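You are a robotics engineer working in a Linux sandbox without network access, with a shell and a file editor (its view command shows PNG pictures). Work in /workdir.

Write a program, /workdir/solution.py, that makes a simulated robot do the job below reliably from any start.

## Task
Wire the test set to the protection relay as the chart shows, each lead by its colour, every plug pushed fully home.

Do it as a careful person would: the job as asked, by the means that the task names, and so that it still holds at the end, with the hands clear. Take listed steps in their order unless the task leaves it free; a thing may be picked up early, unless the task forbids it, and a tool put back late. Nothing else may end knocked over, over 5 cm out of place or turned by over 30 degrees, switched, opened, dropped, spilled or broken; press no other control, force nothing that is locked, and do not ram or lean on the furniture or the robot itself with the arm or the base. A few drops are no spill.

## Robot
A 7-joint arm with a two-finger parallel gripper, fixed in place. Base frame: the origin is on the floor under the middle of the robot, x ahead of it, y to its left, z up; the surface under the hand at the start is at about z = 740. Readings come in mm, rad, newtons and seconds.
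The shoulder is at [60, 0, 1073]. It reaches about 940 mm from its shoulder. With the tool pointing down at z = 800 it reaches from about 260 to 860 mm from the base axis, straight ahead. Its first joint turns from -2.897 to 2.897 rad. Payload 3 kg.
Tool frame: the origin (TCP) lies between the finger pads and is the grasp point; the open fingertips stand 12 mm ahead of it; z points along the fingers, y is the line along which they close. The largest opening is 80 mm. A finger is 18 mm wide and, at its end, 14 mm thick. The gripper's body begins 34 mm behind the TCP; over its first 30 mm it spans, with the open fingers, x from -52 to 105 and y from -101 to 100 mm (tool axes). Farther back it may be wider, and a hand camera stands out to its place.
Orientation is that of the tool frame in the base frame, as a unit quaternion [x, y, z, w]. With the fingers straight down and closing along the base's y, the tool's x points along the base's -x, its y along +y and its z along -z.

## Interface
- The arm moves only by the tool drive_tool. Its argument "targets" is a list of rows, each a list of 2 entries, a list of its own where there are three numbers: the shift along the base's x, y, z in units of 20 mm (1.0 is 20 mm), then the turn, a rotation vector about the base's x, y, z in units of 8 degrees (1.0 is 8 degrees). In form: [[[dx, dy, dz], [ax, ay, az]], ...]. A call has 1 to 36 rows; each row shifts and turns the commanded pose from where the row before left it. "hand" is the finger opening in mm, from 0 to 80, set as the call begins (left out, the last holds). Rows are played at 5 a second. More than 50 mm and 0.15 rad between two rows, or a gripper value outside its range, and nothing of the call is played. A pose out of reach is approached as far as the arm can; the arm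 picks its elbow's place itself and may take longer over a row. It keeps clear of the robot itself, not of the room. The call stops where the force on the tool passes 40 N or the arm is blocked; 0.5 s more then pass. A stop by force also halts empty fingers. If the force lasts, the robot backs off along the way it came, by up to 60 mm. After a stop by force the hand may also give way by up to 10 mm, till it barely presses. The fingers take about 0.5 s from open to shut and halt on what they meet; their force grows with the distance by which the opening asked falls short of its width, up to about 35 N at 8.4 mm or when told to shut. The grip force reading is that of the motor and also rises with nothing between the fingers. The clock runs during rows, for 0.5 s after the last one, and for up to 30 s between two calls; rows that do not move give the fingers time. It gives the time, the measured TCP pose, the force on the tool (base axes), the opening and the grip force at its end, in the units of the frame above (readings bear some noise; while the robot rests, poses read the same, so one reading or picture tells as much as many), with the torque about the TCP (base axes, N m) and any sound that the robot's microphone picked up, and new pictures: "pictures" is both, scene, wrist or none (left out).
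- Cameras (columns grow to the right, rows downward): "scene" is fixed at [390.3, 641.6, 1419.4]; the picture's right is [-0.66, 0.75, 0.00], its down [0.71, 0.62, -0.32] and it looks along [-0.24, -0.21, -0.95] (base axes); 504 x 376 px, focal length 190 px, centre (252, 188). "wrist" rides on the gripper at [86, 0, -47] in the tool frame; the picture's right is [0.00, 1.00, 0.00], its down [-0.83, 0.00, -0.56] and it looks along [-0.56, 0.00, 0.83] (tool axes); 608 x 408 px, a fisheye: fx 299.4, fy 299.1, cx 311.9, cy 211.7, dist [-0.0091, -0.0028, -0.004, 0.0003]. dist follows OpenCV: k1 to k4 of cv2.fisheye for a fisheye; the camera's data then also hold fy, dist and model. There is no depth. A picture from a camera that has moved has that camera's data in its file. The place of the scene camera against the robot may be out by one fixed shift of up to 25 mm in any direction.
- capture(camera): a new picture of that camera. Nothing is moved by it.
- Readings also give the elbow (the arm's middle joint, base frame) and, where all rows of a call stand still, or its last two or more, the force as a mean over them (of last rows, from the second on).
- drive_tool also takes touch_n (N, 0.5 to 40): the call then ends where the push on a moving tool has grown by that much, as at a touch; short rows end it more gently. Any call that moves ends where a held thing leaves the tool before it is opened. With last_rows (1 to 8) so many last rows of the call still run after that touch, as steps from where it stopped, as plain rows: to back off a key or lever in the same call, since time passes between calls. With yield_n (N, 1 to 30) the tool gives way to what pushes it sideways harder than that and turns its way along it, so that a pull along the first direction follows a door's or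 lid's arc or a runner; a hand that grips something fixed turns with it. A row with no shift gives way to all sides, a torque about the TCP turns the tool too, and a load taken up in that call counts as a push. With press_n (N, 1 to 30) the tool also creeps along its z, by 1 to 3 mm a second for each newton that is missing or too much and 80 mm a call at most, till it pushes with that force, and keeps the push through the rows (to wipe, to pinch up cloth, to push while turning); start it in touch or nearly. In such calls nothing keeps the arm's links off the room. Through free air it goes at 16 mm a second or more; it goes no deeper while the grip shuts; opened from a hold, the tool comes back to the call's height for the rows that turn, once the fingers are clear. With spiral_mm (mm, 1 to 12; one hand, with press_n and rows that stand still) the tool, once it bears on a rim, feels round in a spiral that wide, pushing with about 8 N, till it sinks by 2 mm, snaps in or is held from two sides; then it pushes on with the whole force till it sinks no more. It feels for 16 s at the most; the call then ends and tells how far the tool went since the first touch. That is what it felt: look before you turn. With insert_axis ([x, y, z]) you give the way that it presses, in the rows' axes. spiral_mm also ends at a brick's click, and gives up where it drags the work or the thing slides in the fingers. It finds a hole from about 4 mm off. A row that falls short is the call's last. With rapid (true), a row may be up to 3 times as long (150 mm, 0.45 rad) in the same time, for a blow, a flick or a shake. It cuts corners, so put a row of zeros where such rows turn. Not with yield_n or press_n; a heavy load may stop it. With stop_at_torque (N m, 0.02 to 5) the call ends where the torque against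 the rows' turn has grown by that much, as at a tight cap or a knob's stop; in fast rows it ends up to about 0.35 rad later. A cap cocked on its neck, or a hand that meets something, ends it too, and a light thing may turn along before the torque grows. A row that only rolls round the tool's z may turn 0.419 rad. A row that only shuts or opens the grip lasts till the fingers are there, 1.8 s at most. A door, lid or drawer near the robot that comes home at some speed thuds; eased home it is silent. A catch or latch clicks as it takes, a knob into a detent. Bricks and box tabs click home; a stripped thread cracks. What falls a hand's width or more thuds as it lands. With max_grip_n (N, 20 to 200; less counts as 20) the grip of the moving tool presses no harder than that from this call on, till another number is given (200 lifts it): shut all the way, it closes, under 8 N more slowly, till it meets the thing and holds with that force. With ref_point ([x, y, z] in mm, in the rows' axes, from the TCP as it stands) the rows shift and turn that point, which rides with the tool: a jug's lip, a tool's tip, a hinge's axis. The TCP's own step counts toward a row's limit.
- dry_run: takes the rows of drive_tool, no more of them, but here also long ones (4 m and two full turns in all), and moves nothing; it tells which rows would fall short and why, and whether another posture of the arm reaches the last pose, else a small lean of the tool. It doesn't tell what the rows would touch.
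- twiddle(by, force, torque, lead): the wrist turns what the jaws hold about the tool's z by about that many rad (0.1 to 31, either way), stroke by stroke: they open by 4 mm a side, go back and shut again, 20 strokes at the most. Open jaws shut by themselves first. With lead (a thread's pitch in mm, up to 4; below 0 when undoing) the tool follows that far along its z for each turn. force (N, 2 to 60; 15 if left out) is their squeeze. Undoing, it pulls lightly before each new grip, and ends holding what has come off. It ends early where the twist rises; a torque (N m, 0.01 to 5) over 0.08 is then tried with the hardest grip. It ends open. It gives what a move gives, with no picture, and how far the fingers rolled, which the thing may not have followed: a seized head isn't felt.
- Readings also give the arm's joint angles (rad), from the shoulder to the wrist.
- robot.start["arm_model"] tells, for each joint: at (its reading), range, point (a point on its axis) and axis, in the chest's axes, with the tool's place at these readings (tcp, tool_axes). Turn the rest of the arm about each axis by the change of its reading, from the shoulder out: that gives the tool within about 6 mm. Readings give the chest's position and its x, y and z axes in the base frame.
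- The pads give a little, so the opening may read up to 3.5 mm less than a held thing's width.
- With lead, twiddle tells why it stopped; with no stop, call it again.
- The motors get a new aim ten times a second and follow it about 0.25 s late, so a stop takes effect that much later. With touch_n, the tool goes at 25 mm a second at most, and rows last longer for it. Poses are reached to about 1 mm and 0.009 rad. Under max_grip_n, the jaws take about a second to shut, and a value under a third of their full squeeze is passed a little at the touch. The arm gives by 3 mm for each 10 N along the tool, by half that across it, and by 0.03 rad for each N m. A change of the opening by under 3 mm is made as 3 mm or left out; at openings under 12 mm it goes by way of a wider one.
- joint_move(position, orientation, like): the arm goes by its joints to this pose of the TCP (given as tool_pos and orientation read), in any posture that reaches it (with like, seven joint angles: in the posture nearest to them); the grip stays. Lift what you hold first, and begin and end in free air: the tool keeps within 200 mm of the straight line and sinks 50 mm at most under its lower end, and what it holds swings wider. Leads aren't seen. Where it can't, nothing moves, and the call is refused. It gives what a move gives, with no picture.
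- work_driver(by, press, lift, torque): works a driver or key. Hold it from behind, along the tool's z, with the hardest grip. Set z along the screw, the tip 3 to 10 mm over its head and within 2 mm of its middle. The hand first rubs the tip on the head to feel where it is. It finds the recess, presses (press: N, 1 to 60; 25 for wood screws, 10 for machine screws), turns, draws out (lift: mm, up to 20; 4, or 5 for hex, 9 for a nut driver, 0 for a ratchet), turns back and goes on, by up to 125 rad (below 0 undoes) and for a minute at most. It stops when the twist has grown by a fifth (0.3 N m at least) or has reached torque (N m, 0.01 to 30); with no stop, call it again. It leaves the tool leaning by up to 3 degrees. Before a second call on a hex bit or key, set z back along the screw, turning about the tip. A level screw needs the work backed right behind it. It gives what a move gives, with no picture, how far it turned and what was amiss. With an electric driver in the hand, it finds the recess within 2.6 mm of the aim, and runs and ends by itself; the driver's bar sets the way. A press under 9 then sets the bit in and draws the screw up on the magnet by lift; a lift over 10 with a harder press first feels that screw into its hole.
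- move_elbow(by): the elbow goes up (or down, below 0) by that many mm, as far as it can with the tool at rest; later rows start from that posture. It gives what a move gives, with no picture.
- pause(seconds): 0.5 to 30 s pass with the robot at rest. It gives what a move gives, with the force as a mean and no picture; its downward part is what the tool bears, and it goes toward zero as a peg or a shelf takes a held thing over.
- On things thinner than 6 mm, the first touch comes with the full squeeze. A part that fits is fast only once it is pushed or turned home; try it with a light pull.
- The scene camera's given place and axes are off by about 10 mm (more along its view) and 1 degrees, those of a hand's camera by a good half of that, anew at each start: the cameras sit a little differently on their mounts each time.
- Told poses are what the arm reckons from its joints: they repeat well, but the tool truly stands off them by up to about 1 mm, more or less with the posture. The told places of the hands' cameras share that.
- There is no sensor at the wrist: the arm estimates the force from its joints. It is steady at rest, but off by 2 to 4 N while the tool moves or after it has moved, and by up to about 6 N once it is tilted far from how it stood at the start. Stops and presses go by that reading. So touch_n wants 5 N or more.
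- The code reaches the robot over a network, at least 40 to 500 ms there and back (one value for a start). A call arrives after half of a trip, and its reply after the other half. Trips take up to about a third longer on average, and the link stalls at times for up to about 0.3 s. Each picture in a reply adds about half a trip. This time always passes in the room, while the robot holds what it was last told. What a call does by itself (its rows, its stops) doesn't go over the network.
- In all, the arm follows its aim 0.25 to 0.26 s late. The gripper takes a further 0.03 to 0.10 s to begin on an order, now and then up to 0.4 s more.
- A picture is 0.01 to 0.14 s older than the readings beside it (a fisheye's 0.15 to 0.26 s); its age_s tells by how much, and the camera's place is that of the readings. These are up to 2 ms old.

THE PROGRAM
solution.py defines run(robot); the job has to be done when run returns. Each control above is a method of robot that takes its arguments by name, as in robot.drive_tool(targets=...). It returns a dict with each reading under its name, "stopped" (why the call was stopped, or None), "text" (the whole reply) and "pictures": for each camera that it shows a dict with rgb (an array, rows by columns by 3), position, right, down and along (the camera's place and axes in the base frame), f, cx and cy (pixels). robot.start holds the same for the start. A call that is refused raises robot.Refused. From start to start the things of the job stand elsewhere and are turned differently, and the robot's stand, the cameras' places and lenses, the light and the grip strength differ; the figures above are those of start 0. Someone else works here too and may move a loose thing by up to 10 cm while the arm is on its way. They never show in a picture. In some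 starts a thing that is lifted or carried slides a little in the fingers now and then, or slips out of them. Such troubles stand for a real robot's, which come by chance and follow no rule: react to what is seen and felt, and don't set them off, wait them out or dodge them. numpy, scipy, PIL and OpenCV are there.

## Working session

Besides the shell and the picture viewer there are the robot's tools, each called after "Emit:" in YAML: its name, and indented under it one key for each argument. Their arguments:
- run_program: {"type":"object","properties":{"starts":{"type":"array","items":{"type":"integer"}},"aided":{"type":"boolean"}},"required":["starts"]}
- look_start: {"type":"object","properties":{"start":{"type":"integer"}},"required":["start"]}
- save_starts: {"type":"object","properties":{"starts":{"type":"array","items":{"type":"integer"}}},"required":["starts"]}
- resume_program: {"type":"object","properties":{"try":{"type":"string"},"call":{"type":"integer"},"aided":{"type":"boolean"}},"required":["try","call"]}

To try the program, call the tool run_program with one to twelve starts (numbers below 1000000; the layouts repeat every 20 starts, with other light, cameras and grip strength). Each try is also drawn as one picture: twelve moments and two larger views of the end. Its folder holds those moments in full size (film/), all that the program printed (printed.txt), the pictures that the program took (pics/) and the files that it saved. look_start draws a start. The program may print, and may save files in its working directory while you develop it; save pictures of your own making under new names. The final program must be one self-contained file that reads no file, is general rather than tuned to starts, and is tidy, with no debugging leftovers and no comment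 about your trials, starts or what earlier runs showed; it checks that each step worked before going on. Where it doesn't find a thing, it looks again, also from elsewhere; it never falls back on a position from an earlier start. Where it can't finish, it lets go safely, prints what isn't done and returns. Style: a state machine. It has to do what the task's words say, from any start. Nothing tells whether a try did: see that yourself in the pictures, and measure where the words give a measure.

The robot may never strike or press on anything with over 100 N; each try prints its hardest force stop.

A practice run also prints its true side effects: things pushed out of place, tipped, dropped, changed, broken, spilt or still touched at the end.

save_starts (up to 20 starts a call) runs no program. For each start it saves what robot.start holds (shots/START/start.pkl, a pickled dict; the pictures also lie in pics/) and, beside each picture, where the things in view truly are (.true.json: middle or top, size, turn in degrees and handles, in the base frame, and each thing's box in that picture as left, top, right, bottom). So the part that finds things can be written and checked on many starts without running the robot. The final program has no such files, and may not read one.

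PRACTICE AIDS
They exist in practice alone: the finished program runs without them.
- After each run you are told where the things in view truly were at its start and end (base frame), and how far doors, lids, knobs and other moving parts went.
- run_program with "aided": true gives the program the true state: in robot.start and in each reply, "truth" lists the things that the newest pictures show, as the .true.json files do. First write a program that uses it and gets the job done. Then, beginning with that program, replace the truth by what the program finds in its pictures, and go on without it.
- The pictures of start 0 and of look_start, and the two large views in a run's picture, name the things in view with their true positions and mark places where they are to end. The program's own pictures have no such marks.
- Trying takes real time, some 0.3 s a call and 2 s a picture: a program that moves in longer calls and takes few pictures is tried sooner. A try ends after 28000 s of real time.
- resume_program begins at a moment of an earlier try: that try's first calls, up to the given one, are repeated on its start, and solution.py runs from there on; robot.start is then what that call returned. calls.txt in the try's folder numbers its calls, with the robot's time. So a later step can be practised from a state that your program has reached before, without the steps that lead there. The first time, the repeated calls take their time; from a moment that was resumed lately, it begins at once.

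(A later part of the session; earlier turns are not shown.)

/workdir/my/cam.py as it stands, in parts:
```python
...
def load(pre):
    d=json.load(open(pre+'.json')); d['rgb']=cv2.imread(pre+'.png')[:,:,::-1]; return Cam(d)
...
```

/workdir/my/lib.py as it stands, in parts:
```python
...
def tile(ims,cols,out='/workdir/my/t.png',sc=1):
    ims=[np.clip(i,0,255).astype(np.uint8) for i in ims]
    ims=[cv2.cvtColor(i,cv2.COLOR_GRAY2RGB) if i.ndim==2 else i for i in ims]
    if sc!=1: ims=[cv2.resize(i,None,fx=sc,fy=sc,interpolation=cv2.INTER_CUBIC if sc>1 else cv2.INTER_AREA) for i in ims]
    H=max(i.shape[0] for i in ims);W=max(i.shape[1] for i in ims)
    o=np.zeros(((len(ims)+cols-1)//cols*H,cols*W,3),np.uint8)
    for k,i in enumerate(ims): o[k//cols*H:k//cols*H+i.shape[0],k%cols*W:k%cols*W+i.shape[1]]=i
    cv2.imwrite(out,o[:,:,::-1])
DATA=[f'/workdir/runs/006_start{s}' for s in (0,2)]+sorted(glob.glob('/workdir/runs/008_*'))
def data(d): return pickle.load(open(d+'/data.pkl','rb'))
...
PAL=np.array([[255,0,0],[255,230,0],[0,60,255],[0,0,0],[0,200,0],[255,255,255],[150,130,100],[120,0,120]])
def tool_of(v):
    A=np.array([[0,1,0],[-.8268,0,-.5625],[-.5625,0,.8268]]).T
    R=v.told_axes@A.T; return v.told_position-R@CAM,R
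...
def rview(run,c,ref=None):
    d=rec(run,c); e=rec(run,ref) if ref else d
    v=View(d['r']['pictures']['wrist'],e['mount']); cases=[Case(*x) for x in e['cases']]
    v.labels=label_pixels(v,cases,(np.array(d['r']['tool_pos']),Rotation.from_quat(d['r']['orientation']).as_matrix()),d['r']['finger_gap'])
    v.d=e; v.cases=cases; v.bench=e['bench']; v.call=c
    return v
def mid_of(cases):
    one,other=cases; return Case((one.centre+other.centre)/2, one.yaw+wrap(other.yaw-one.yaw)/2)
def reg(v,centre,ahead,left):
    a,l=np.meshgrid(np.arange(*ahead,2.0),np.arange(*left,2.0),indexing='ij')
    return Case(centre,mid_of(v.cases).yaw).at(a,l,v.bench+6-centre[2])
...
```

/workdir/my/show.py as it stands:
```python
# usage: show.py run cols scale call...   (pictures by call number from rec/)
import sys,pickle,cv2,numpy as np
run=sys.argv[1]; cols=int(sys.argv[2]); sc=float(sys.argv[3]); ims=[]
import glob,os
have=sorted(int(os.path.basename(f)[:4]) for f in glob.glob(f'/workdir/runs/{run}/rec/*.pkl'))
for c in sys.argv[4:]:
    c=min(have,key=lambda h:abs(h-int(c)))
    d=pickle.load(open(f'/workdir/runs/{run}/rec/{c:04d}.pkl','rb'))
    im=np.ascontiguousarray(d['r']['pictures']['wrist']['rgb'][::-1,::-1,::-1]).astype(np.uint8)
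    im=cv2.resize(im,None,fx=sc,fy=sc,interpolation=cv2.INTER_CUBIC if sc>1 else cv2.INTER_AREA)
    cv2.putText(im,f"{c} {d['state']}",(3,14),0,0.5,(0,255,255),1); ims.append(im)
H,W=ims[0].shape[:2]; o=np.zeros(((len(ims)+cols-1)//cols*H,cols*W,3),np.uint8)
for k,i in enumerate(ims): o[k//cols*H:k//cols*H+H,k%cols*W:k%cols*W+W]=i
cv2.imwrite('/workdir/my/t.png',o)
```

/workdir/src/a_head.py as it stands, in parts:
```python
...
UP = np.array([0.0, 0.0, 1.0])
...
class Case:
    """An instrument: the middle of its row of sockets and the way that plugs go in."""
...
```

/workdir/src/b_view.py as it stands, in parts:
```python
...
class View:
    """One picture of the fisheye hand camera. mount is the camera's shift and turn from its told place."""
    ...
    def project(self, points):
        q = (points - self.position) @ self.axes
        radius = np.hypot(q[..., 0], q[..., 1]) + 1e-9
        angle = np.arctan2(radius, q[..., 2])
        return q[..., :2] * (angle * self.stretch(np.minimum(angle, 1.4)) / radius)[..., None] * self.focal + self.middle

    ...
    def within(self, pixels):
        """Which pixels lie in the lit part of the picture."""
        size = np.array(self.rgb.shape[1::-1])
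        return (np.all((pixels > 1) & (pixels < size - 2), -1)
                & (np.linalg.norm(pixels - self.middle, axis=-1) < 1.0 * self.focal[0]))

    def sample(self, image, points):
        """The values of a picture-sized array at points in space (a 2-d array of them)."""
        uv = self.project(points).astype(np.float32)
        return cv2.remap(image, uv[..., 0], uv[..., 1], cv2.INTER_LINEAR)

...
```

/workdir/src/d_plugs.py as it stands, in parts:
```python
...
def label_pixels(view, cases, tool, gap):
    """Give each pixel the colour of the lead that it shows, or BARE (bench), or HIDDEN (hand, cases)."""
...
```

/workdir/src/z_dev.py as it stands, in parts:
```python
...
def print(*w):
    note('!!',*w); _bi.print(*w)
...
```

View /workdir/my/t.png

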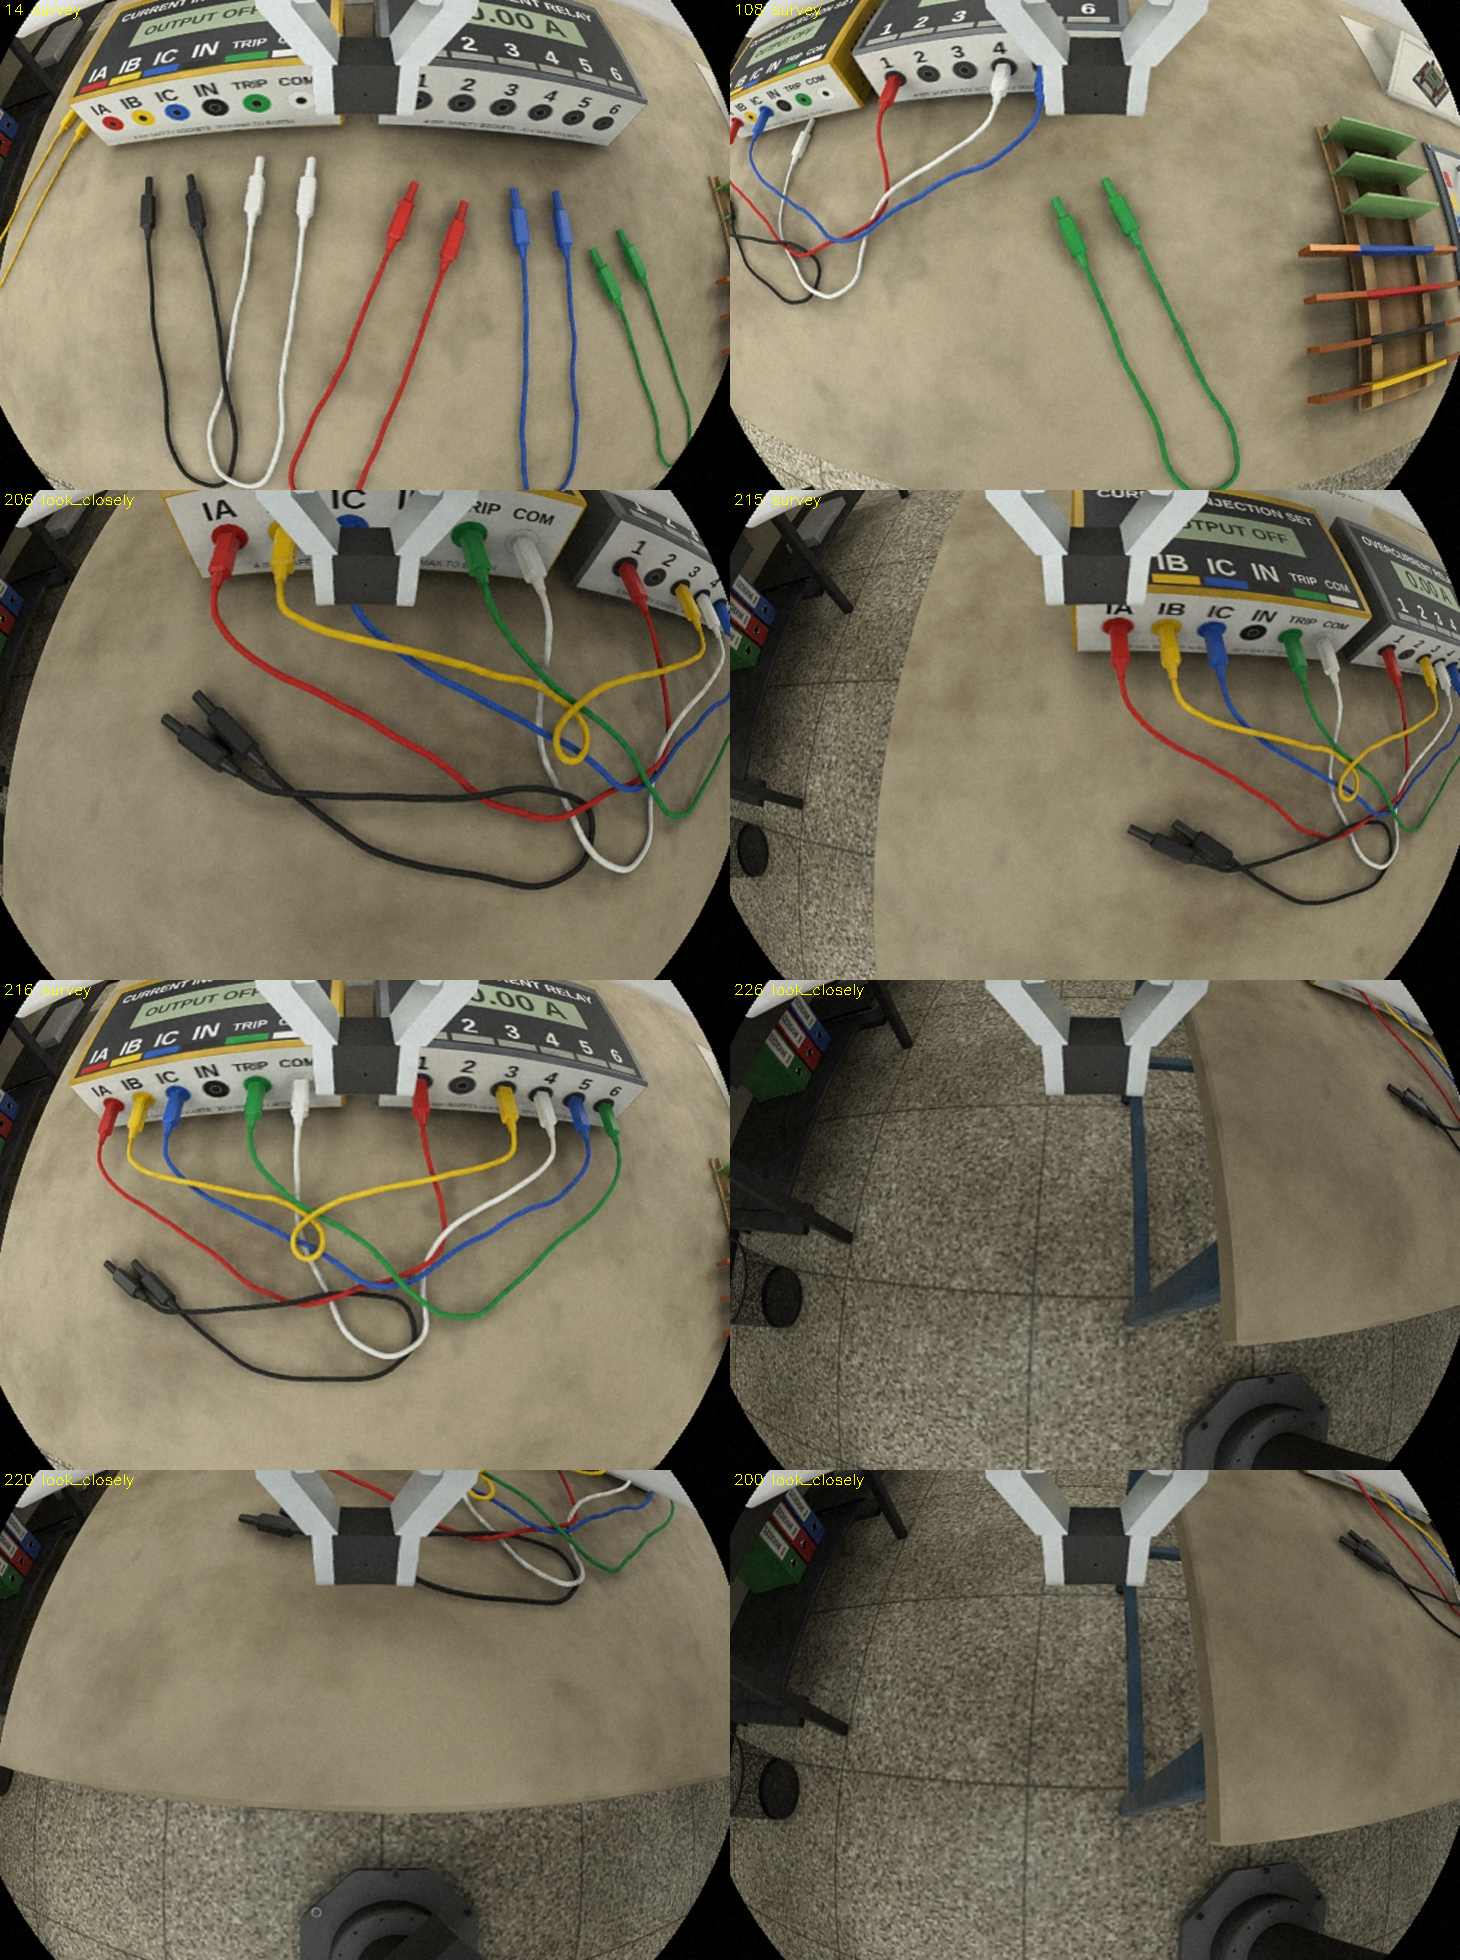

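```bash
cd /workdir && for s in 2 4; do echo == $s; grep -E "!!|touch|STOP|TXT|along| to | left |short [2-9]|\] \([0-9], [01]\)|pressed" runs/012_start$s/notes.txt | cut -c1-170; done; grep -E " to | left |short" runs/012_start0/notes.txt
```

```text
== 2
[7 19s] !! chart: red to 1, yellow to 3, blue to 5, black to 2, green to 6, white to 4
[7 19s] touch_bench
[16 46s] blue None [ -91.6 -176.9  -39. ] yaw 12 pitch -1 match 0.92 along -10.0 skew 0 tilt 12.0 gap 17 cost 2.6 pull 0
[20 53s] to [-144. -180.  -39.] 0
[21 56s] left [-0.  0. 25.] 11.8 [-0.2, -0.7, 1.0]
[28 75s] white (5, 1) [-102.2   34.8  -38. ] yaw -5 pitch -0 match 0.89 along -10.0 skew 0 tilt 12.0 gap 20 cost 0.2 pull 0
[36 92s] touch [-10.8  -0.7  -0.1] end [ 0.5 -0.7 -0.3] snap True gap 11.5 [-19.2, 24.5, 4.6]
[42 111s] white (5, 0) [-94.1  80.3 -37.8] yaw 45 pitch 0 match 0.87 along -10.0 skew 0 tilt 12.0 gap 20 cost 0.6 pull 0
[50 128s] touch [-9.  -0.8 -0.1] end [ 1.3 -0.6 -0.5] snap True gap 11.5 [-21.0, 21.2, 10.3]
[56 146s] red None [-92.9 -84.7 -39.7] yaw 2 pitch 0 match 0.92 along -10.0 skew 0 tilt 12.0 gap 20 cost 0.1 pull 0
[60 154s] to [-144.  -84.  -39.] 0
[61 156s] left [ 1.  0. 25.] 11.8 [0.7, 0.7, 2.8]
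[68 175s] black (3, 1) [-101.2  115.4  -39.2] yaw -12 pitch 0 match 0.86 along -10.0 skew 0 tilt 12.0 gap 20 cost 0.2 pull 0
[76 192s] touch [-10.8  -0.5   0.1] end [ 0.4 -0.6 -0.3] snap True gap 11.5 [-20.0, 19.1, 7.4]
[82 209s] black (3, 0) [-87.1 159.1 -38.7] yaw 48 pitch -0 match 0.86 along -4.0 skew -8 tilt 12.0 gap 23 cost 1.6 pull 0
[90 228s] touch [-17.1   0.2  -1.5] end [ 1.7 -0.4 -0.1] snap True gap 11.5 [-1.7, 1.4, 0.9]
[96 244s] yellow (1, 0) [-87.2 240.8 -39.7] yaw -35 pitch -0 match 0.87 along -10.0 skew 0 tilt 12.0 gap 20 cost 0.5 pull 0
[104 264s] touch [-18.7  -0.   -0.5] end [ 2.3 -0.7 -0.5] snap True gap 11.5 [-0.9, 2.0, 0.8]
[110 280s] yellow (1, 1) [-58.  278.2 -39.9] yaw -10 pitch -0 match 0.88 along -13.0 skew 0 tilt 12.0 gap 20 cost 0.6 pull 0
[118 302s] touch [-17.6   0.1  -1.3] end [ 0.4 -0.9  0.1] snap True gap 11.5 [-1.3, 2.8, 2.1]
[124 317s] red (0, 0) [-132.9  -84.2  -39.6] yaw 2 pitch -0 match 0.91 along -10.0 skew 0 tilt 12.0 gap 20 cost 0.8 pull 0
[132 336s] touch [-4.3 -0.4 -0.5] end [ 0.1 -0.5 -0.6] snap True gap 11.5 [-23.7, 17.9, 8.2]
[138 352s] red (0, 1) [-60.1 -23.1 -40.3] yaw -53 pitch 0 match 0.94 along -176.5 skew 83 tilt 16.0 gap 13 cost 14.0 pull 0
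[141 359s] short 2.6 gap 12.9 [2.6, -0.4, 8.8]
[142 361s] to [-252.  192.  -43.] 11
[143 365s] left [-33. -93.  20.] 2.2 [-0.7, -2.9, 2.4]
[151 385s] red (0, 1) [-64.1  31.8 -37.9] yaw -38 pitch 1 match 0.82 along -86.5 skew 19 tilt 16.0 gap 13 cost 10.4 pull 0
[155 393s] to [-240.  132.  -43.] -16
[156 398s] left [ 18. -48.  20.] 2.8 [3.8, -1.3, 3.2]
[160 404s] TXT out of reach, approached as far as the arm can: row 1 (row 1: the arm can't take that pose from this posture; short by 33.0 mm and 0.105 rad)
[164 419s] red (0, 1) [-99.1  91.5 -36.9] yaw -4 pitch -1 match 0.84 along -1.0 skew 0 tilt 12.0 gap 20 cost 3.0 pull 0
[168 427s] !! red lead: the fingers shut to 16 mm, not on the lead alone
[174 442s] red (0, 1) [-98.3  91.7 -36.9] yaw -3 pitch -0 match 0.86 along -1.0 skew 0 tilt 12.0 gap 20 cost 10.1 pull 0
[178 450s] !! red lead: the fingers shut to 15 mm, not on the lead alone
[184 466s] red (0, 1) [-98.3  92.8 -36.9] yaw -3 pitch 0 match 0.88 along -36.5 skew 2 tilt 16.0 gap 13 cost 10.1 pull 0
[187 473s] short 3.8 gap 13.2 [0.3, 1.7, 6.2]
[188 474s] to [-192.   60.  -43.] 21
[189 479s] left [ 1.  0. 20.] 5.0 [3.3, 1.1, 2.2]
[197 504s] red (0, 1) [-133.    69.1  -37.2] yaw -8 pitch -2 match 0.86 along -10.0 skew 0 tilt 12.0 gap 20 cost 2.3 pull 30
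[206 523s] touch [-4.6 -0.7 -0.2] end [-0.2 -0.6 -0.4] snap True gap 11.5 [-18.9, 21.2, 7.3]
[212 540s] green None [ -74.4 -232.2  -39.4] yaw -8 pitch -0 match 0.89 along -10.0 skew 0 tilt 12.0 gap 20 cost 0.2 pull 0
[216 547s] to [-156. -228.  -39.] 0
[217 550s] left [-1. -0. 25.] 11.5 [-1.0, 0.6, 1.5]
[224 567s] blue (2, 1) [-127.1 -178.2  -38.8] yaw 8 pitch -0 match 0.92 along -10.0 skew 0 tilt 12.0 gap 17 cost 2.7 pull 0
[232 584s] touch [-6.1 -0.6 -1. ] end [ 0.5 -0.7 -0.7] snap True gap 11.5 [-17.6, 22.9, 7.4]
[238 599s] blue (2, 0) [ -79.2 -132.3  -39.1] yaw -9 pitch -0 match 0.89 along -10.0 skew 8 tilt 12.0 gap 23 cost 5.7 pull 0
[241 606s] short 2.8 gap 23.0 [0.8, -0.1, 7.7]
[246 620s] touch [-23.2   0.6  -0.1] end [-2.8 -0.6 -0.2] snap True gap 11.5 [-1.6, 0.9, 0.5]
[252 632s] green (4, 1) [-140.6 -263.1  -39.2] yaw -43 pitch -0 match 0.93 along -10.0 skew 0 tilt 12.0 gap 20 cost 0.5 pull 0
[260 650s] touch [-10.6  -0.6  -0.2] end [ 0.8 -0.9 -0.4] snap True gap 11.8 [-14.8, 25.7, 8.2]
[266 664s] green (4, 0) [ -86.1 -142.6  -36.1] yaw -37 pitch -8 match 0.79 along -106.5 skew 59 tilt 16.0 gap 13 cost 10.5 pull 0
[270 672s] to [-252. -108.  -43.] 29
[271 676s] left [-0. -0. 20.] 2.8 [0.6, 0.0, 2.8]
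[278 692s] green (4, 0) [-148.   -79.6  -38.2] yaw 26 pitch 2 match 0.92 along -10.0 skew 0 tilt 12.0 gap 20 cost 0.4 pull 0
[286 712s] touch [-18.    0.2  -0.1] end [ 2.5 -0.7 -0.6] snap True gap 11.5 [-2.3, 2.8, 2.9]
[290 719s] (0, 0) -0.9 0.89
[290 719s] (1, 0) -0.5 0.89
[290 719s] (2, 0) -0.5 0.9
[290 719s] (3, 0) -0.6 0.84
[290 719s] (4, 0) -1.0 0.92
[290 719s] (5, 0) -0.6 0.87
[292 723s] (0, 1) 0.0 0.93
[292 723s] (1, 1) -0.4 0.86
[292 723s] (2, 1) -0.5 0.9
[292 723s] (3, 1) -0.6 0.82
[292 723s] (4, 1) -0.4 0.91
[292 723s] (5, 1) -0.1 0.87
[293 725s] !! All six leads are wired as the chart shows, every plug home.
== 4
[11 31s] !! chart: red to 1, yellow to 3, blue to 5, black to 2, green to 6, white to 4
[11 31s] touch_bench
[20 62s] blue (2, 1) [-115.2 -189.7  -38.9] yaw -13 pitch -0 match 0.91 along -10.0 skew 0 tilt 12.0 gap 20 cost 0.2 pull 0
[28 79s] touch [-10.2  -0.2  -1.4] end [ 1.1 -0.4 -0.4] snap True gap 11.5 [-22.4, -17.4, 4.9]
[34 98s] black None [-70.7 163.5 -39.8] yaw 8 pitch -0 match 0.87 along -10.0 skew 0 tilt 12.0 gap 20 cost 0.2 pull 0
[38 106s] to [-156.  156.  -39.] 0
[39 110s] left [-0.  0. 24.] 11.5 [1.2, 0.7, 0.2]
[46 129s] blue (2, 0) [ -77.5 -126.3  -39. ] yaw 6 pitch 0 match 0.93 along -13.0 skew 0 tilt 12.0 gap 20 cost 0.5 pull 0
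[54 149s] touch [-5.2  0.1  0. ] end [ 0.6  0.2 -0.1] snap True gap 11.5 [-19.3, -21.0, 7.6]
[60 168s] black None [-89.5 206.7 -39.2] yaw -4 pitch -1 match 0.86 along -10.0 skew 0 tilt 12.0 gap 20 cost 0.2 pull 0
[64 176s] to [-156.  204.  -39.] 0
[65 179s] left [ 0.  0. 25.] 11.5 [0.3, 1.3, -0.4]
[72 201s] yellow (1, 0) [-94.6 316.3 -40.3] yaw 2 pitch -0 match 0.86 along -10.0 skew 0 tilt 12.0 gap 20 cost 0.1 pull 0
[80 219s] touch [-4.7  0.5 -0.1] end [ 1.   0.3 -0.3] snap True gap 11.5 [-17.4, -22.6, 8.5]
[86 239s] yellow (1, 1) [-64.4 284.7 -39.6] yaw 36 pitch -0 match 0.86 along -10.0 skew -25 tilt 20.0 gap 30 cost 3.0 pull 0
[94 260s] touch [-13.4   0.2  -0.5] end [-2.4 -0.3 -0.5] snap True gap 11.5 [-23.1, -17.6, 7.7]
[100 278s] red (0, 0) [-90.2 -72.  -39.6] yaw -31 pitch -0 match 0.91 along -13.0 skew 0 tilt 12.0 gap 20 cost 2.6 pull 27
[109 300s] touch [-10.6   0.5  -0.3] end [ 0.8  0.4 -0.3] snap True gap 11.5 [-17.9, -23.9, 5.4]
[115 318s] red (0, 1) [-98.  -7. -39.] yaw -62 pitch -2 match 0.93 along -10.0 skew 0 tilt 12.0 gap 20 cost 6.2 pull 11
[118 326s] short 3.2 gap 20.0 [0.0, 0.0, 1.8]
[125 342s] touch [-15.2  -0.1   0.7] end [ 3.3  0.2 -1.2] snap True gap 11.5 [-20.6, -17.9, 6.9]
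[131 360s] white (5, 1) [-52.6  54.7 -37.7] yaw -26 pitch -0 match 0.85 along -10.0 skew 25 tilt 20.0 gap 30 cost 2.9 pull 0
[136 369s] STOP stopped in row 6: the held thing left the tool; the commanded pose is now the measured one [2.2, 1.6, -0.6]
[136 371s] !! white lead: the plug slipped in the fingers
[142 389s] white None [-38.6  96.5 -37.3] yaw -28 pitch -0 match 0.91 along -156.5 skew 14 tilt 16.0 gap 13 cost 11.5 pull 0
[145 396s] short 4.1 gap 13.0 [0.6, 0.0, 3.9]
[146 398s] !! white lead: the fingers shut to 0 mm, not on the lead alone
[152 416s] white None [-36.7  95.9 -38.2] yaw -22 pitch -1 match 0.89 along -166.5 skew 4 tilt 16.0 gap 13 cost 11.6 pull 0
[156 424s] to [-324.  192.  -43.] -19
[157 431s] left [-1.  1. 20.] 2.2 [1.0, 0.3, -0.9]
[167 452s] TXT out of reach, approached as far as the arm can: row 9 (row 9: the arm is stretched; short by 25.0 mm and 0.0 rad)
[171 474s] green (4, 1) [-140.  -285.5  -38.6] yaw 1 pitch 0 match 0.94 along -10.0 skew 0 tilt 12.0 gap 20 cost 0.1 pull 0
[179 491s] touch [-10.3   0.6  -0.2] end [ 1.   0.  -0.2] snap True gap 11.5 [-28.0, -15.9, 8.9]
[187 510s] TXT out of reach, approached as far as the arm can: row 9 (row 9: the arm is stretched; short by 25.0 mm and 0.0 rad)
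[191 532s] green (4, 0) [ -68.6 -192.7  -38.7] yaw 1 pitch -0 match 0.90 along -13.0 skew 0 tilt 12.0 gap 20 cost 4.2 pull 32
[200 557s] touch [-17.   -0.1  -0.8] end [ 0.8  0.1 -0.1] snap True gap 11.5 [-0.8, -0.3, -0.4]
[208 574s] TXT out of reach, approached as far as the arm can: row 9 (row 9: the arm is stretched; short by 25.0 mm and 0.0 rad)
[212 595s] white (5, 1) [-106.9   89.2  -35.4] yaw -11 pitch 0 match 0.00 along -106.5 skew 2 tilt 16.0 gap 13 cost 10.3 pull 0
[216 604s] to [-288.  120.  -43.] -8
[217 609s] left [ 0. -0. 20.] 2.5 [0.6, 0.9, 1.1]
[225 629s] white (5, 1) [-180.7  114.   -38.3] yaw -0 pitch 0 match 0.89 along -10.0 skew 0 tilt 12.0 gap 20 cost 0.1 pull 0
[233 649s] touch [-9.7 -0.  -0.3] end [ 1.7  0.2 -0.2] snap True gap 11.5 [-23.6, -17.0, 7.4]
[239 665s] white (5, 0) [-157.8  131.   -37.2] yaw 60 pitch 1 match 0.85 along -10.0 skew 0 tilt 12.0 gap 20 cost 1.3 pull 0
[247 688s] touch [-15.7  -0.1   0.4] end [2.3 0.1 1.1] snap True gap 11.5 [-0.7, -0.2, 1.6]
[253 703s] black (3, 1) [-133.7  163.7  -39.1] yaw -11 pitch 1 match 0.80 along -10.0 skew 0 tilt 12.0 gap 20 cost 1.0 pull 26
[262 725s] touch [-2.9  0.2 -0.2] end [ 1.7  0.3 -0.2] snap True gap 11.5 [-21.8, -17.0, 9.0]
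[268 739s] black (3, 0) [-128.9  199.8  -37.7] yaw 61 pitch 1 match 0.85 along -10.0 skew 0 tilt 20.0 gap 19 cost 2.5 pull 0
[276 759s] touch [-4.3  0.3 -0.4] end [ 0.5  0.5 -0.2] snap True gap 11.5 [-18.9, -24.4, 7.3]
[280 767s] (0, 0) -0.4 0.91
[280 767s] (1, 0) -0.6 0.88
[280 767s] (2, 0) -0.4 0.92
[280 767s] (3, 0) -0.7 0.84
[280 767s] (4, 0) -0.6 0.9
[280 767s] (5, 0) -0.4 0.9
[282 772s] (0, 1) -0.6 0.93
[282 772s] (1, 1) -0.6 0.86
[282 772s] (2, 1) -1.1 0.85
[282 772s] (3, 1) -0.2 0.82
[282 772s] (4, 1) -0.5 0.91
[282 772s] (5, 1) -0.5 0.89
[283 774s] !! All six leads are wired as the chart shows, every plug home.
[7 18s] !! chart: red to 1, yellow to 3, blue to 5, black to 2, green to 6, white to 4
[19 52s] short 0.6 gap 20.1 [0.3, 0.1, 0.0]
[20 54s] to [-156.  192.  -39.] 0
[21 56s] left [-1.  0. 24.] 11.6 [-0.9, -2.3, 0.0]
[31 81s] short 0.6 gap 20.1 [1.2, -0.6, -0.4]
[45 118s] short 1.5 gap 20.1 [0.0, -0.2, -1.2]
[59 154s] short 1.3 gap 20.1 [-0.4, -0.3, -0.2]
[73 186s] short 0.6 gap 20.1 [-0.4, -1.5, -0.4]
[74 187s] to [-156.  240.  -39.] 0
[75 190s] left [-0.  1. 25.] 11.6 [-0.5, -1.6, 0.0]
[85 214s] short 0.3 gap 20.1 [0.6, -0.5, -0.7]
[100 250s] short 0.7 gap 20.1 [-0.9, 0.2, -0.2]
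[114 284s] short 1.2 gap 25.0 [-0.9, -0.6, -0.3]
[130 325s] short 0.4 gap 20.1 [-0.9, -1.3, 0.3]
[146 365s] short 0.6 gap 20.1 [0.6, -0.6, -0.1]
[158 388s] TXT out of reach, approached as far as the arm can: row 16 (row 16: the arm is stretched; short by 34.0 mm and 0.0 rad)
[161 402s] short 1.0 gap 23.0 [0.0, -1.6, -0.4]
[175 436s] short 0.7 gap 20.1 [-0.4, -1.3, 1.8]
[176 438s] to [-180.  276.  -43.] 0
[177 443s] left [-1.  1. 20.] 2.7 [0.3, -1.5, 0.5]
[187 467s] short 0.2 gap 25.0 [0.2, -1.2, -0.2]
[209 527s] short 1.2 gap 12.9 [0.8, 0.5, 1.2]
[210 528s] to [-216.   84.  -43.] 58
[211 533s] left [ 0. -0. 19.] 2.6 [-0.6, 0.3, 0.3]
[232 587s] TXT out of reach, approached as far as the arm can: row 9 (row 9: the arm is stretched; short by 6.0 mm and 0.0 rad)
```

```bash
cd /workdir && rm -f my/t.png && python3 my/show.py 012_start2 2 1.2 136 138 149 151 164 174 184 197
```

```text
(no output)
```

View /workdir/my/t.png

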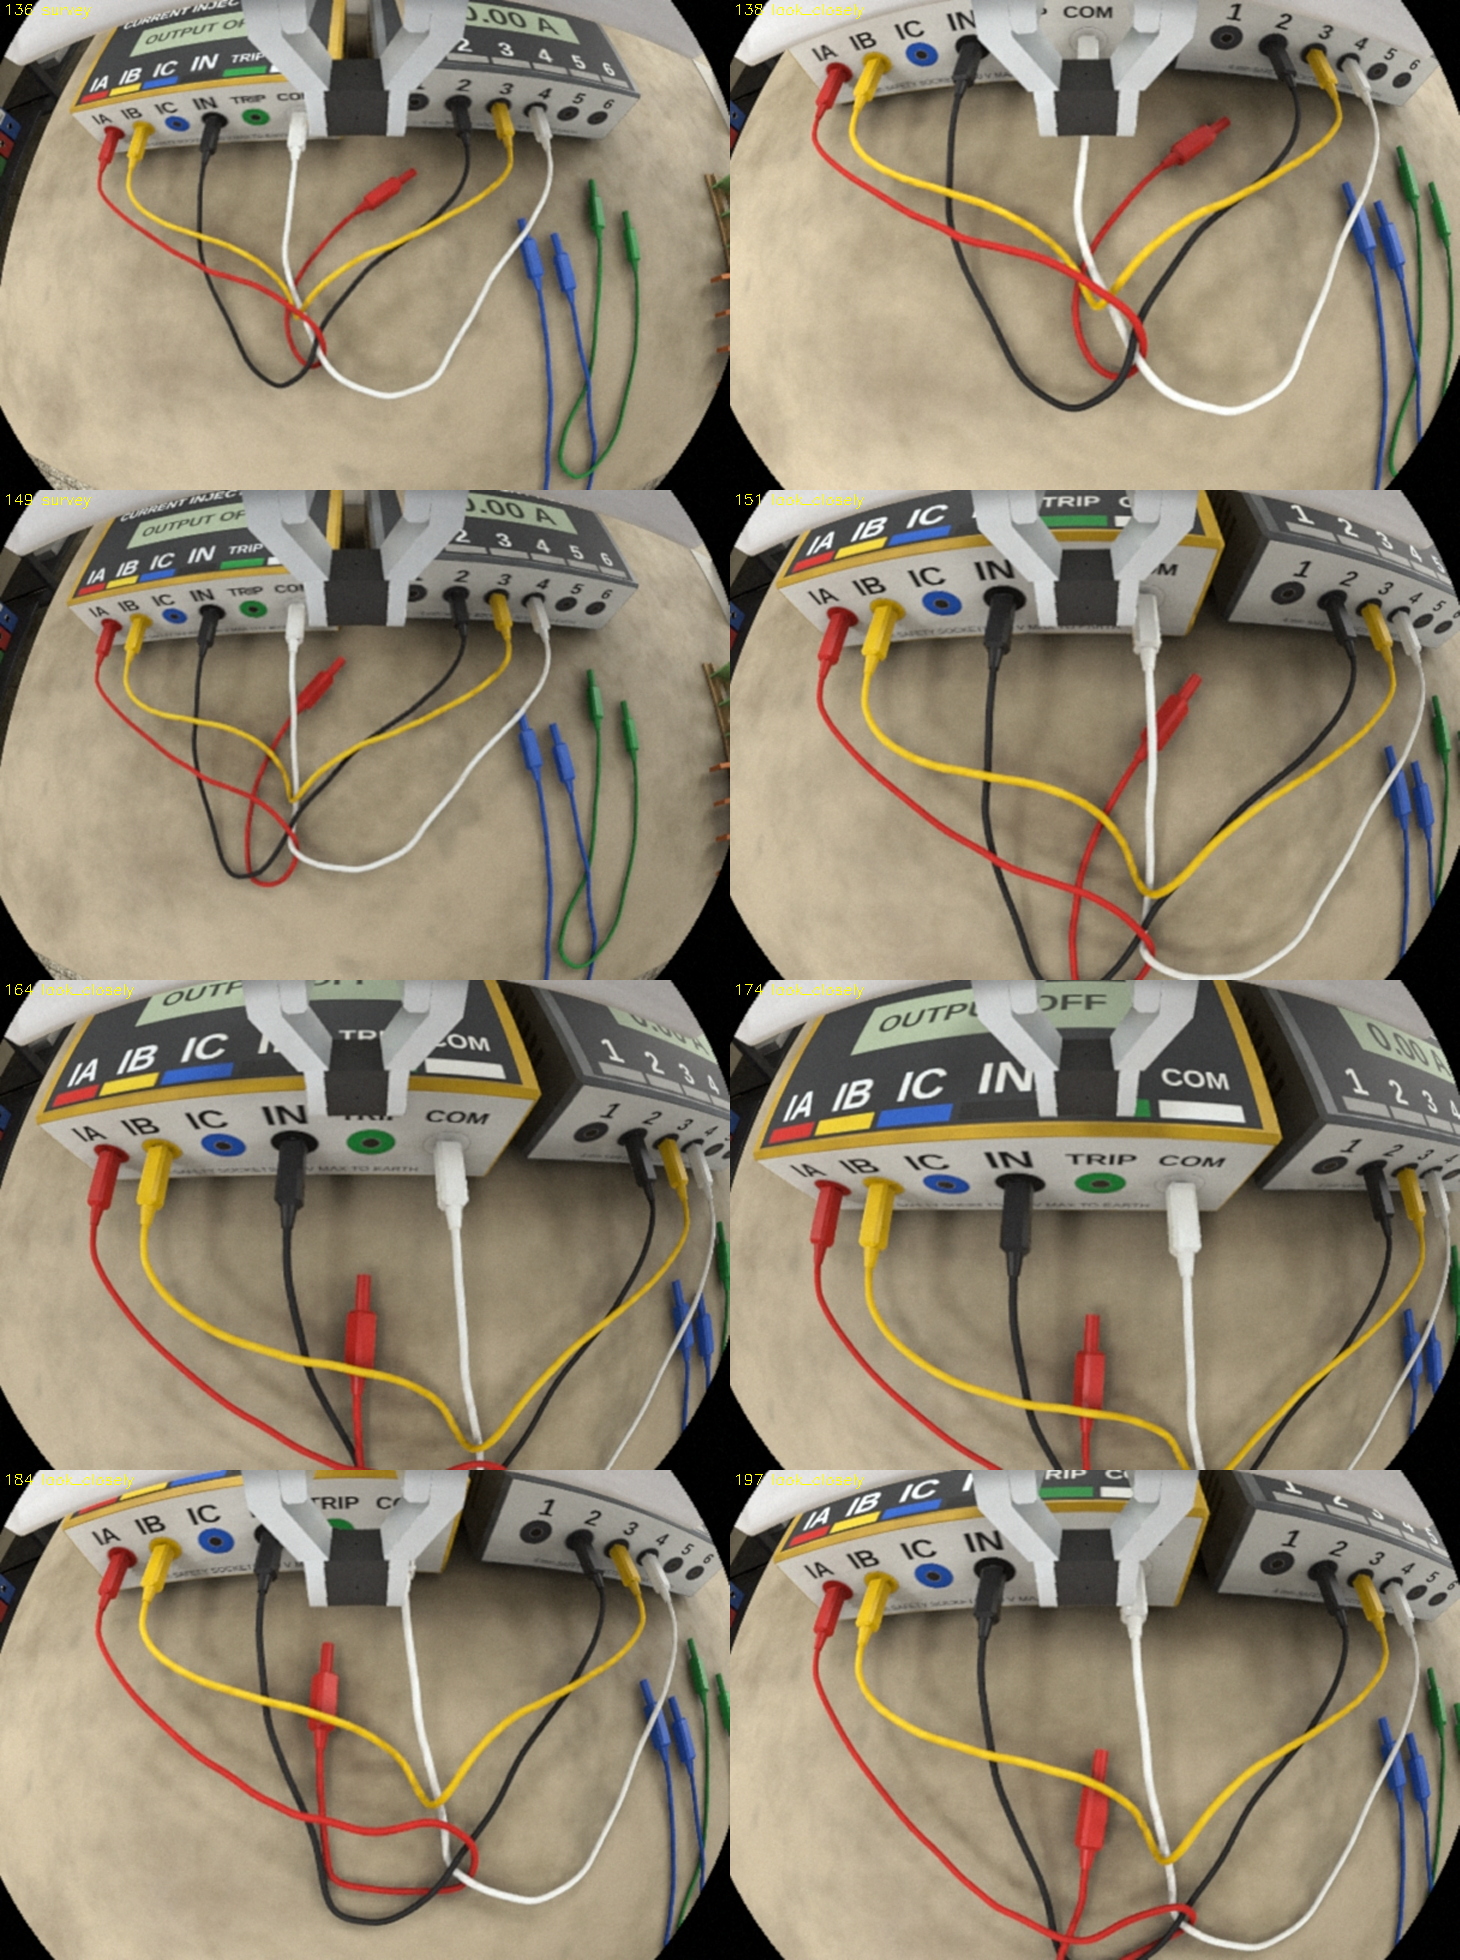

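```bash
cd /workdir && rm -f my/t.png && cat > my/t13.py <<'E'
# pictures + labels.  args: run call...
exec(open('/workdir/my/lib.py').read())
run=sys.argv[1]; ims=[]
for c in sys.argv[2:]:
    v=rview(run,int(c)); ims+= [v.rgb[::-1,::-1], PAL[v.labels][::-1,::-1]]
tile(ims,2)
E
python3 my/t13.py 012_start0 215 217 218 219
```

```text
(no output)
```

View /workdir/my/t.png

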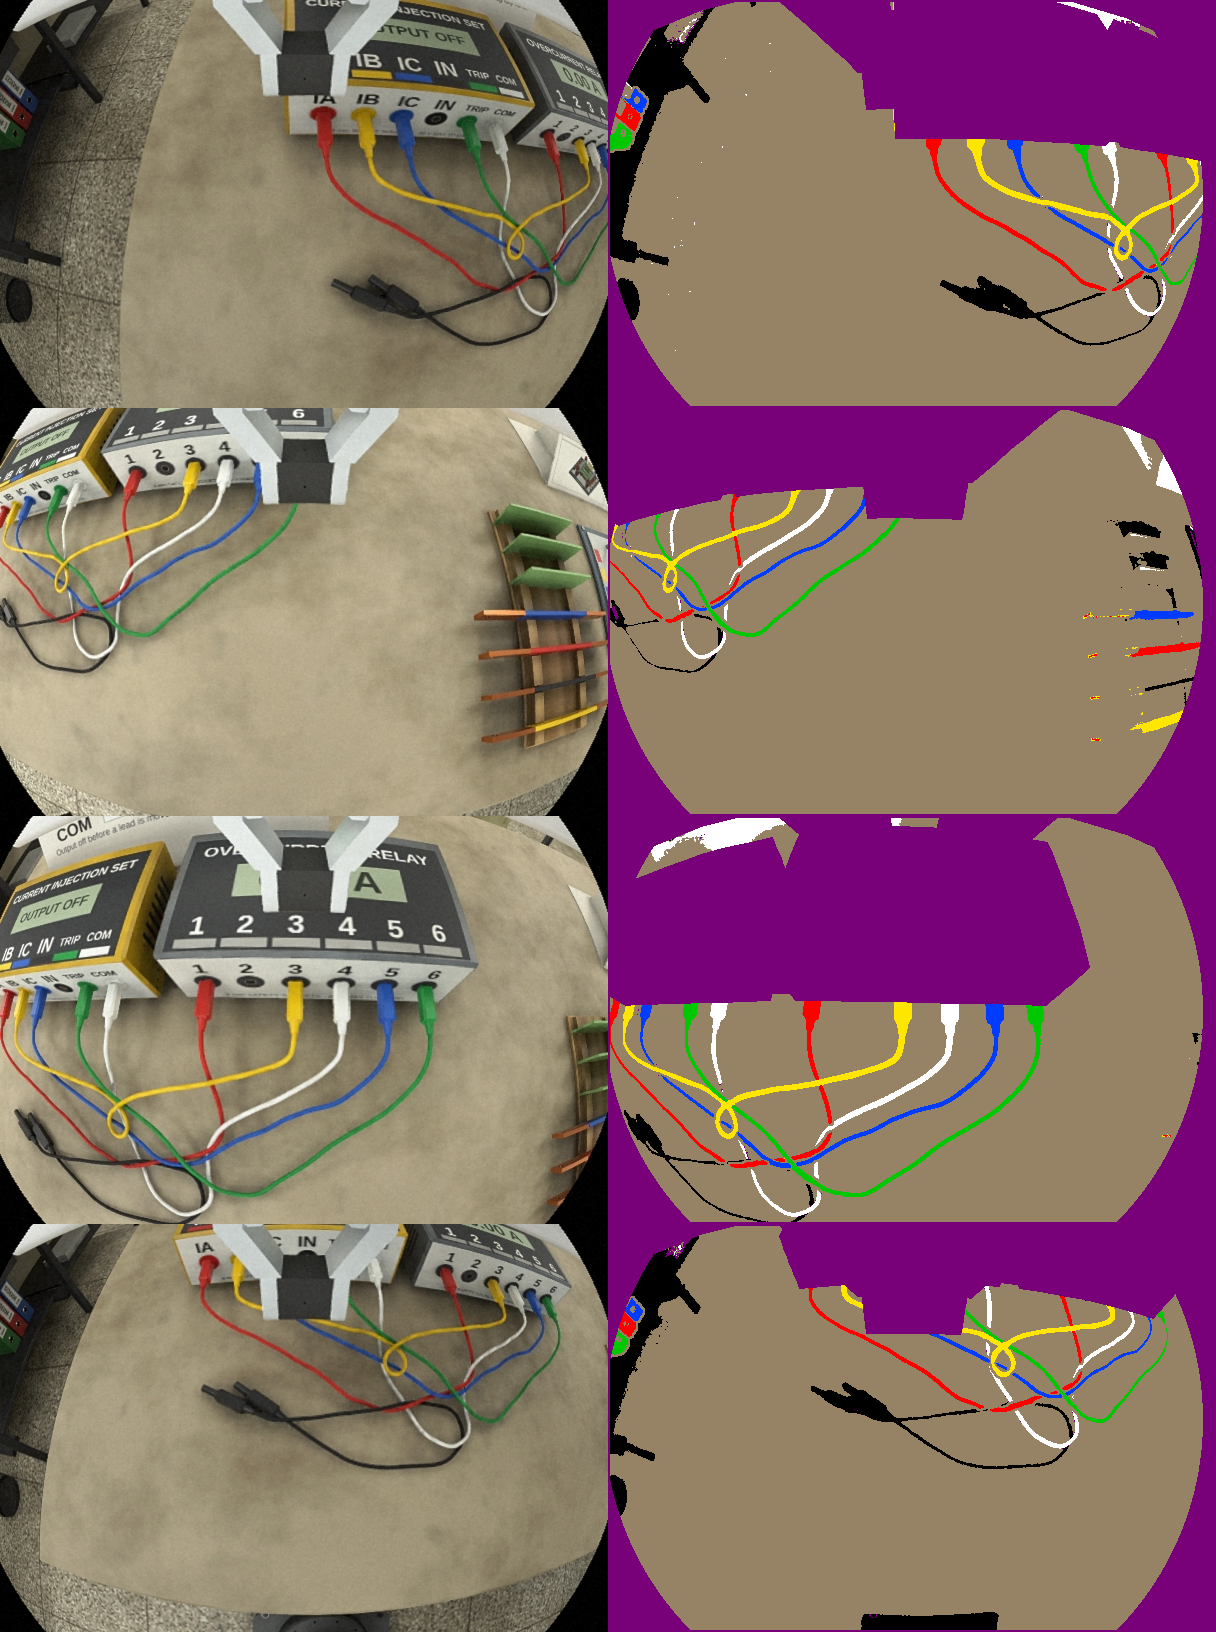

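```bash
cd /workdir && ls runs | head -50; python3 - <<'E'
exec(open('/workdir/my/lib.py').read())
d=data(DATA[2]); print(type(d), d.keys() if isinstance(d,dict) else len(d))
for k,v in d.items(): print(k,type(v), len(v) if hasattr(v,'__len__') else v)
E
cat src/z_collect.py; ls shots/0 shots/0/pics; python3 -c "
import json;d=json.load(open('/workdir/shots/0/pics/000_scene.true.json'));print(json.dumps(d)[:1500])"
```

```text
002_start1
003_start1
004_start1
005_start1
006_start0
006_start2
006_start4
006_start6
007_start4
008_start12
008_start13
008_start17
008_start18
008_start4
008_start6
008_start7
008_start9
009_start0
009_start1
009_start2
009_start4
010_start2
011_start2
012_start0
012_start1
012_start2
012_start4
<class 'dict'> dict_keys(['mount', 'cases', 'cal', 'over', 'chart'])
mount <class 'numpy.ndarray'> 6
cases <class 'list'> 2
cal <class 'list'> 5
over <class 'list'> 3
chart <class 'dict'> 12
import pickle,time
CAM=np.array([86.3,0,-47.3])
def run(robot):
    t0=time.time()
    arm=Arm(robot); mount=np.zeros(6); out={}; Q=[]
    def look(cam,yaw,tilt,**kw):
        R=hand_axes(yaw,tilt); p=cam-R@CAM
        pic=arm.picture_from((p,R),**kw)
        if np.linalg.norm(arm.position-p)>3 or arm.reply['stopped']: print('short',p.round(),arm.position,arm.reply['joint angles'])
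        Q.append(arm.reply['joint angles'][2])
        return pic
    ts=find_test_set(View(robot.start['pictures']['wrist'],mount))
    for y in (0,45,-45):
        if ts: break
        ts=find_test_set(View(look(heading(y)*300+UP*1030,y,15),mount))
    R=hand_axes(ts.yaw,12); arm.swing_to(ts.at(-230,-140,190)-R@CAM,R)
    v=View(look(ts.at(-230,-140,190),ts.yaw,12),mount)
    rl=find_relay(v,ts); ts=find_test_set(v) or ts
    pics=[]
    for c,l,y,t in [(ts,-70,30,28),(ts,70,-30,5),(rl,0,0,30),(rl,70,-30,10),(rl,-70,30,0)]:
        pics.append(look(c.at(-140,l,105 if t>20 else 135),c.yaw+y,t))
    views=[View(p,mount) for p in pics]
    mount,(ts,rl),err=calibrate(views,[ts,rl],mount)
    print('mount',mount.round(2),np.linalg.norm(mount[:3]).round(2),np.linalg.norm(mount[3:]).round(2),'err',round(err,2),ts.centre.round(1),round(ts.yaw,1),rl.centre.round(1),round(rl.yaw,1),ts.local(rl.centre).round())
    mid=Case((ts.centre+rl.centre)/2,(ts.yaw+rl.yaw)/2)
    out=dict(mount=mount,cases=[(c.centre,c.yaw) for c in (ts,rl)],cal=pics)
    out['over']=[look(mid.at(-190,l,225),mid.yaw,-15) for l in (-250,0,250)]
    out['chart']=look(mid.at(-50,0,220),mid.yaw,48)
    pickle.dump(out,open('data.pkl','wb'))
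    print('wall',round(time.time()-t0),'sim',arm.reply['t'],np.round(Q,1).tolist())
shots/0:
pics
start.pkl

shots/0/pics:
000_scene.json
000_scene.png
000_scene.true.json
000_wrist.json
000_wrist.png
000_wrist.true.json
{"time_s": 0.0, "things": [{"name": "red test lead", "centre": [370.0, 311.0, 743.0], "corners": [[292.0, 254.0, 742.0], [482.0, 335.0, 746.0], [464.0, 377.0, 746.0], [279.0, 290.0, 742.0]], "top_z": 746.0, "box": [169, 166, 204, 221]}, {"name": "red plug", "centre": [491.0, 388.0, 746.0], "size": [12.0, 12.0, 63.0], "yaw": -66.0, "tilt": 90, "foot_top_z": [740.0, 752.0], "box": [173, 221, 182, 239]}, {"name": "red plug", "centre": [509.0, 347.0, 746.0], "size": [12.0, 12.0, 63.0], "yaw": -66.0, "tilt": 90, "foot_top_z": [740.0, 752.0], "box": [161, 217, 171, 235]}, {"name": "yellow test lead", "centre": [183.0, 701.0, 742.0], "corners": [[100.0, 653.0, 742.0], [296.0, 720.0, 746.0], [280.0, 762.0, 746.0], [87.0, 681.0, 741.0]], "top_z": 746.0, "box": [289, 196, 318, 257]}, {"name": "yellow plug", "centre": [308.0, 773.0, 746.0], "size": [12.0, 12.0, 63.0], "yaw": -69.0, "tilt": 90, "foot_top_z": [740.0, 752.0], "box": [296, 257, 303, 277]}, {"name": "yellow plug", "centre": [324.0, 731.0, 746.0], "size": [12.0, 12.0, 63.0], "yaw": -69.0, "tilt": 90, "foot_top_z": [740.0, 752.0], "box": [282, 252, 290, 272]}, {"name": "blue test lead", "centre": [476.0, 198.0, 743.0], "corners": [[398.0, 141.0, 742.0], [423.0, 118.0, 742.0], [571.0, 261.0, 746.0], [540.0, 293.0, 746.0]], "top_z": 746.0, "box": [135, 166, 156, 222]}, {"name": "blue plug", "centre": [561.0, 314.0, 746.0], "size": [12.0, 12.0, 63.0], "yaw": -45.0, "tilt": 90, "foot_top_z": [740.0, 752.0], "box": [145, 221, 151, 
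```

```bash
cd /workdir && rm -f my/t.png && cat > my/t14.py <<'E'
exec(open('/workdir/my/lib.py').read())
ims=[]
def dviews(d):
    cases=[Case(*c) for c in d['cases']]; vs=[]
    for p in d['over']:
        v=View(p,d['mount']); v.cases=cases; v.bench=cases[0].centre[2]-45
        v.labels=label_pixels(v,cases,tool_of(v),80); vs.append(v)
    return vs
sets=[(x,dviews(data(x))) for x in DATA]+[('012_1',[rview('012_start1',c) for c in (13,14,15)])]
for name,vs in sets:
    v=vs[0]; m=mid_of(v.cases)
    R=reg(v,m.centre,(-560,200),(-620,620))-6*UP
    best=np.full(R.shape[:2],1e9); im=np.zeros(R.shape)
    for v in vs:
        d=np.linalg.norm(R-v.position,axis=-1); d[~v.within(v.project(R))]=1e9
        s=v.sample(v.rgb,R); im[d<best]=s[d<best]; best=np.minimum(best,d)
    im=im.astype(np.uint8).copy()
    for a in (-300,-400): cv2.line(im,(0,(a+560)//2),(620,(a+560)//2),(255,0,255),1)
    for l in (-400,400): cv2.line(im,((l+620)//2,0),((l+620)//2,380),(255,0,255),1)
    im=im[::-1,::-1].copy(); cv2.putText(im,name[-7:]+' %.0f'%np.linalg.norm(m.centre[:2]),(3,14),0,.5,(0,255,255),1); ims.append(im)
tile(ims,3)
E
python3 my/t14.py
```

```text
(no output)
```

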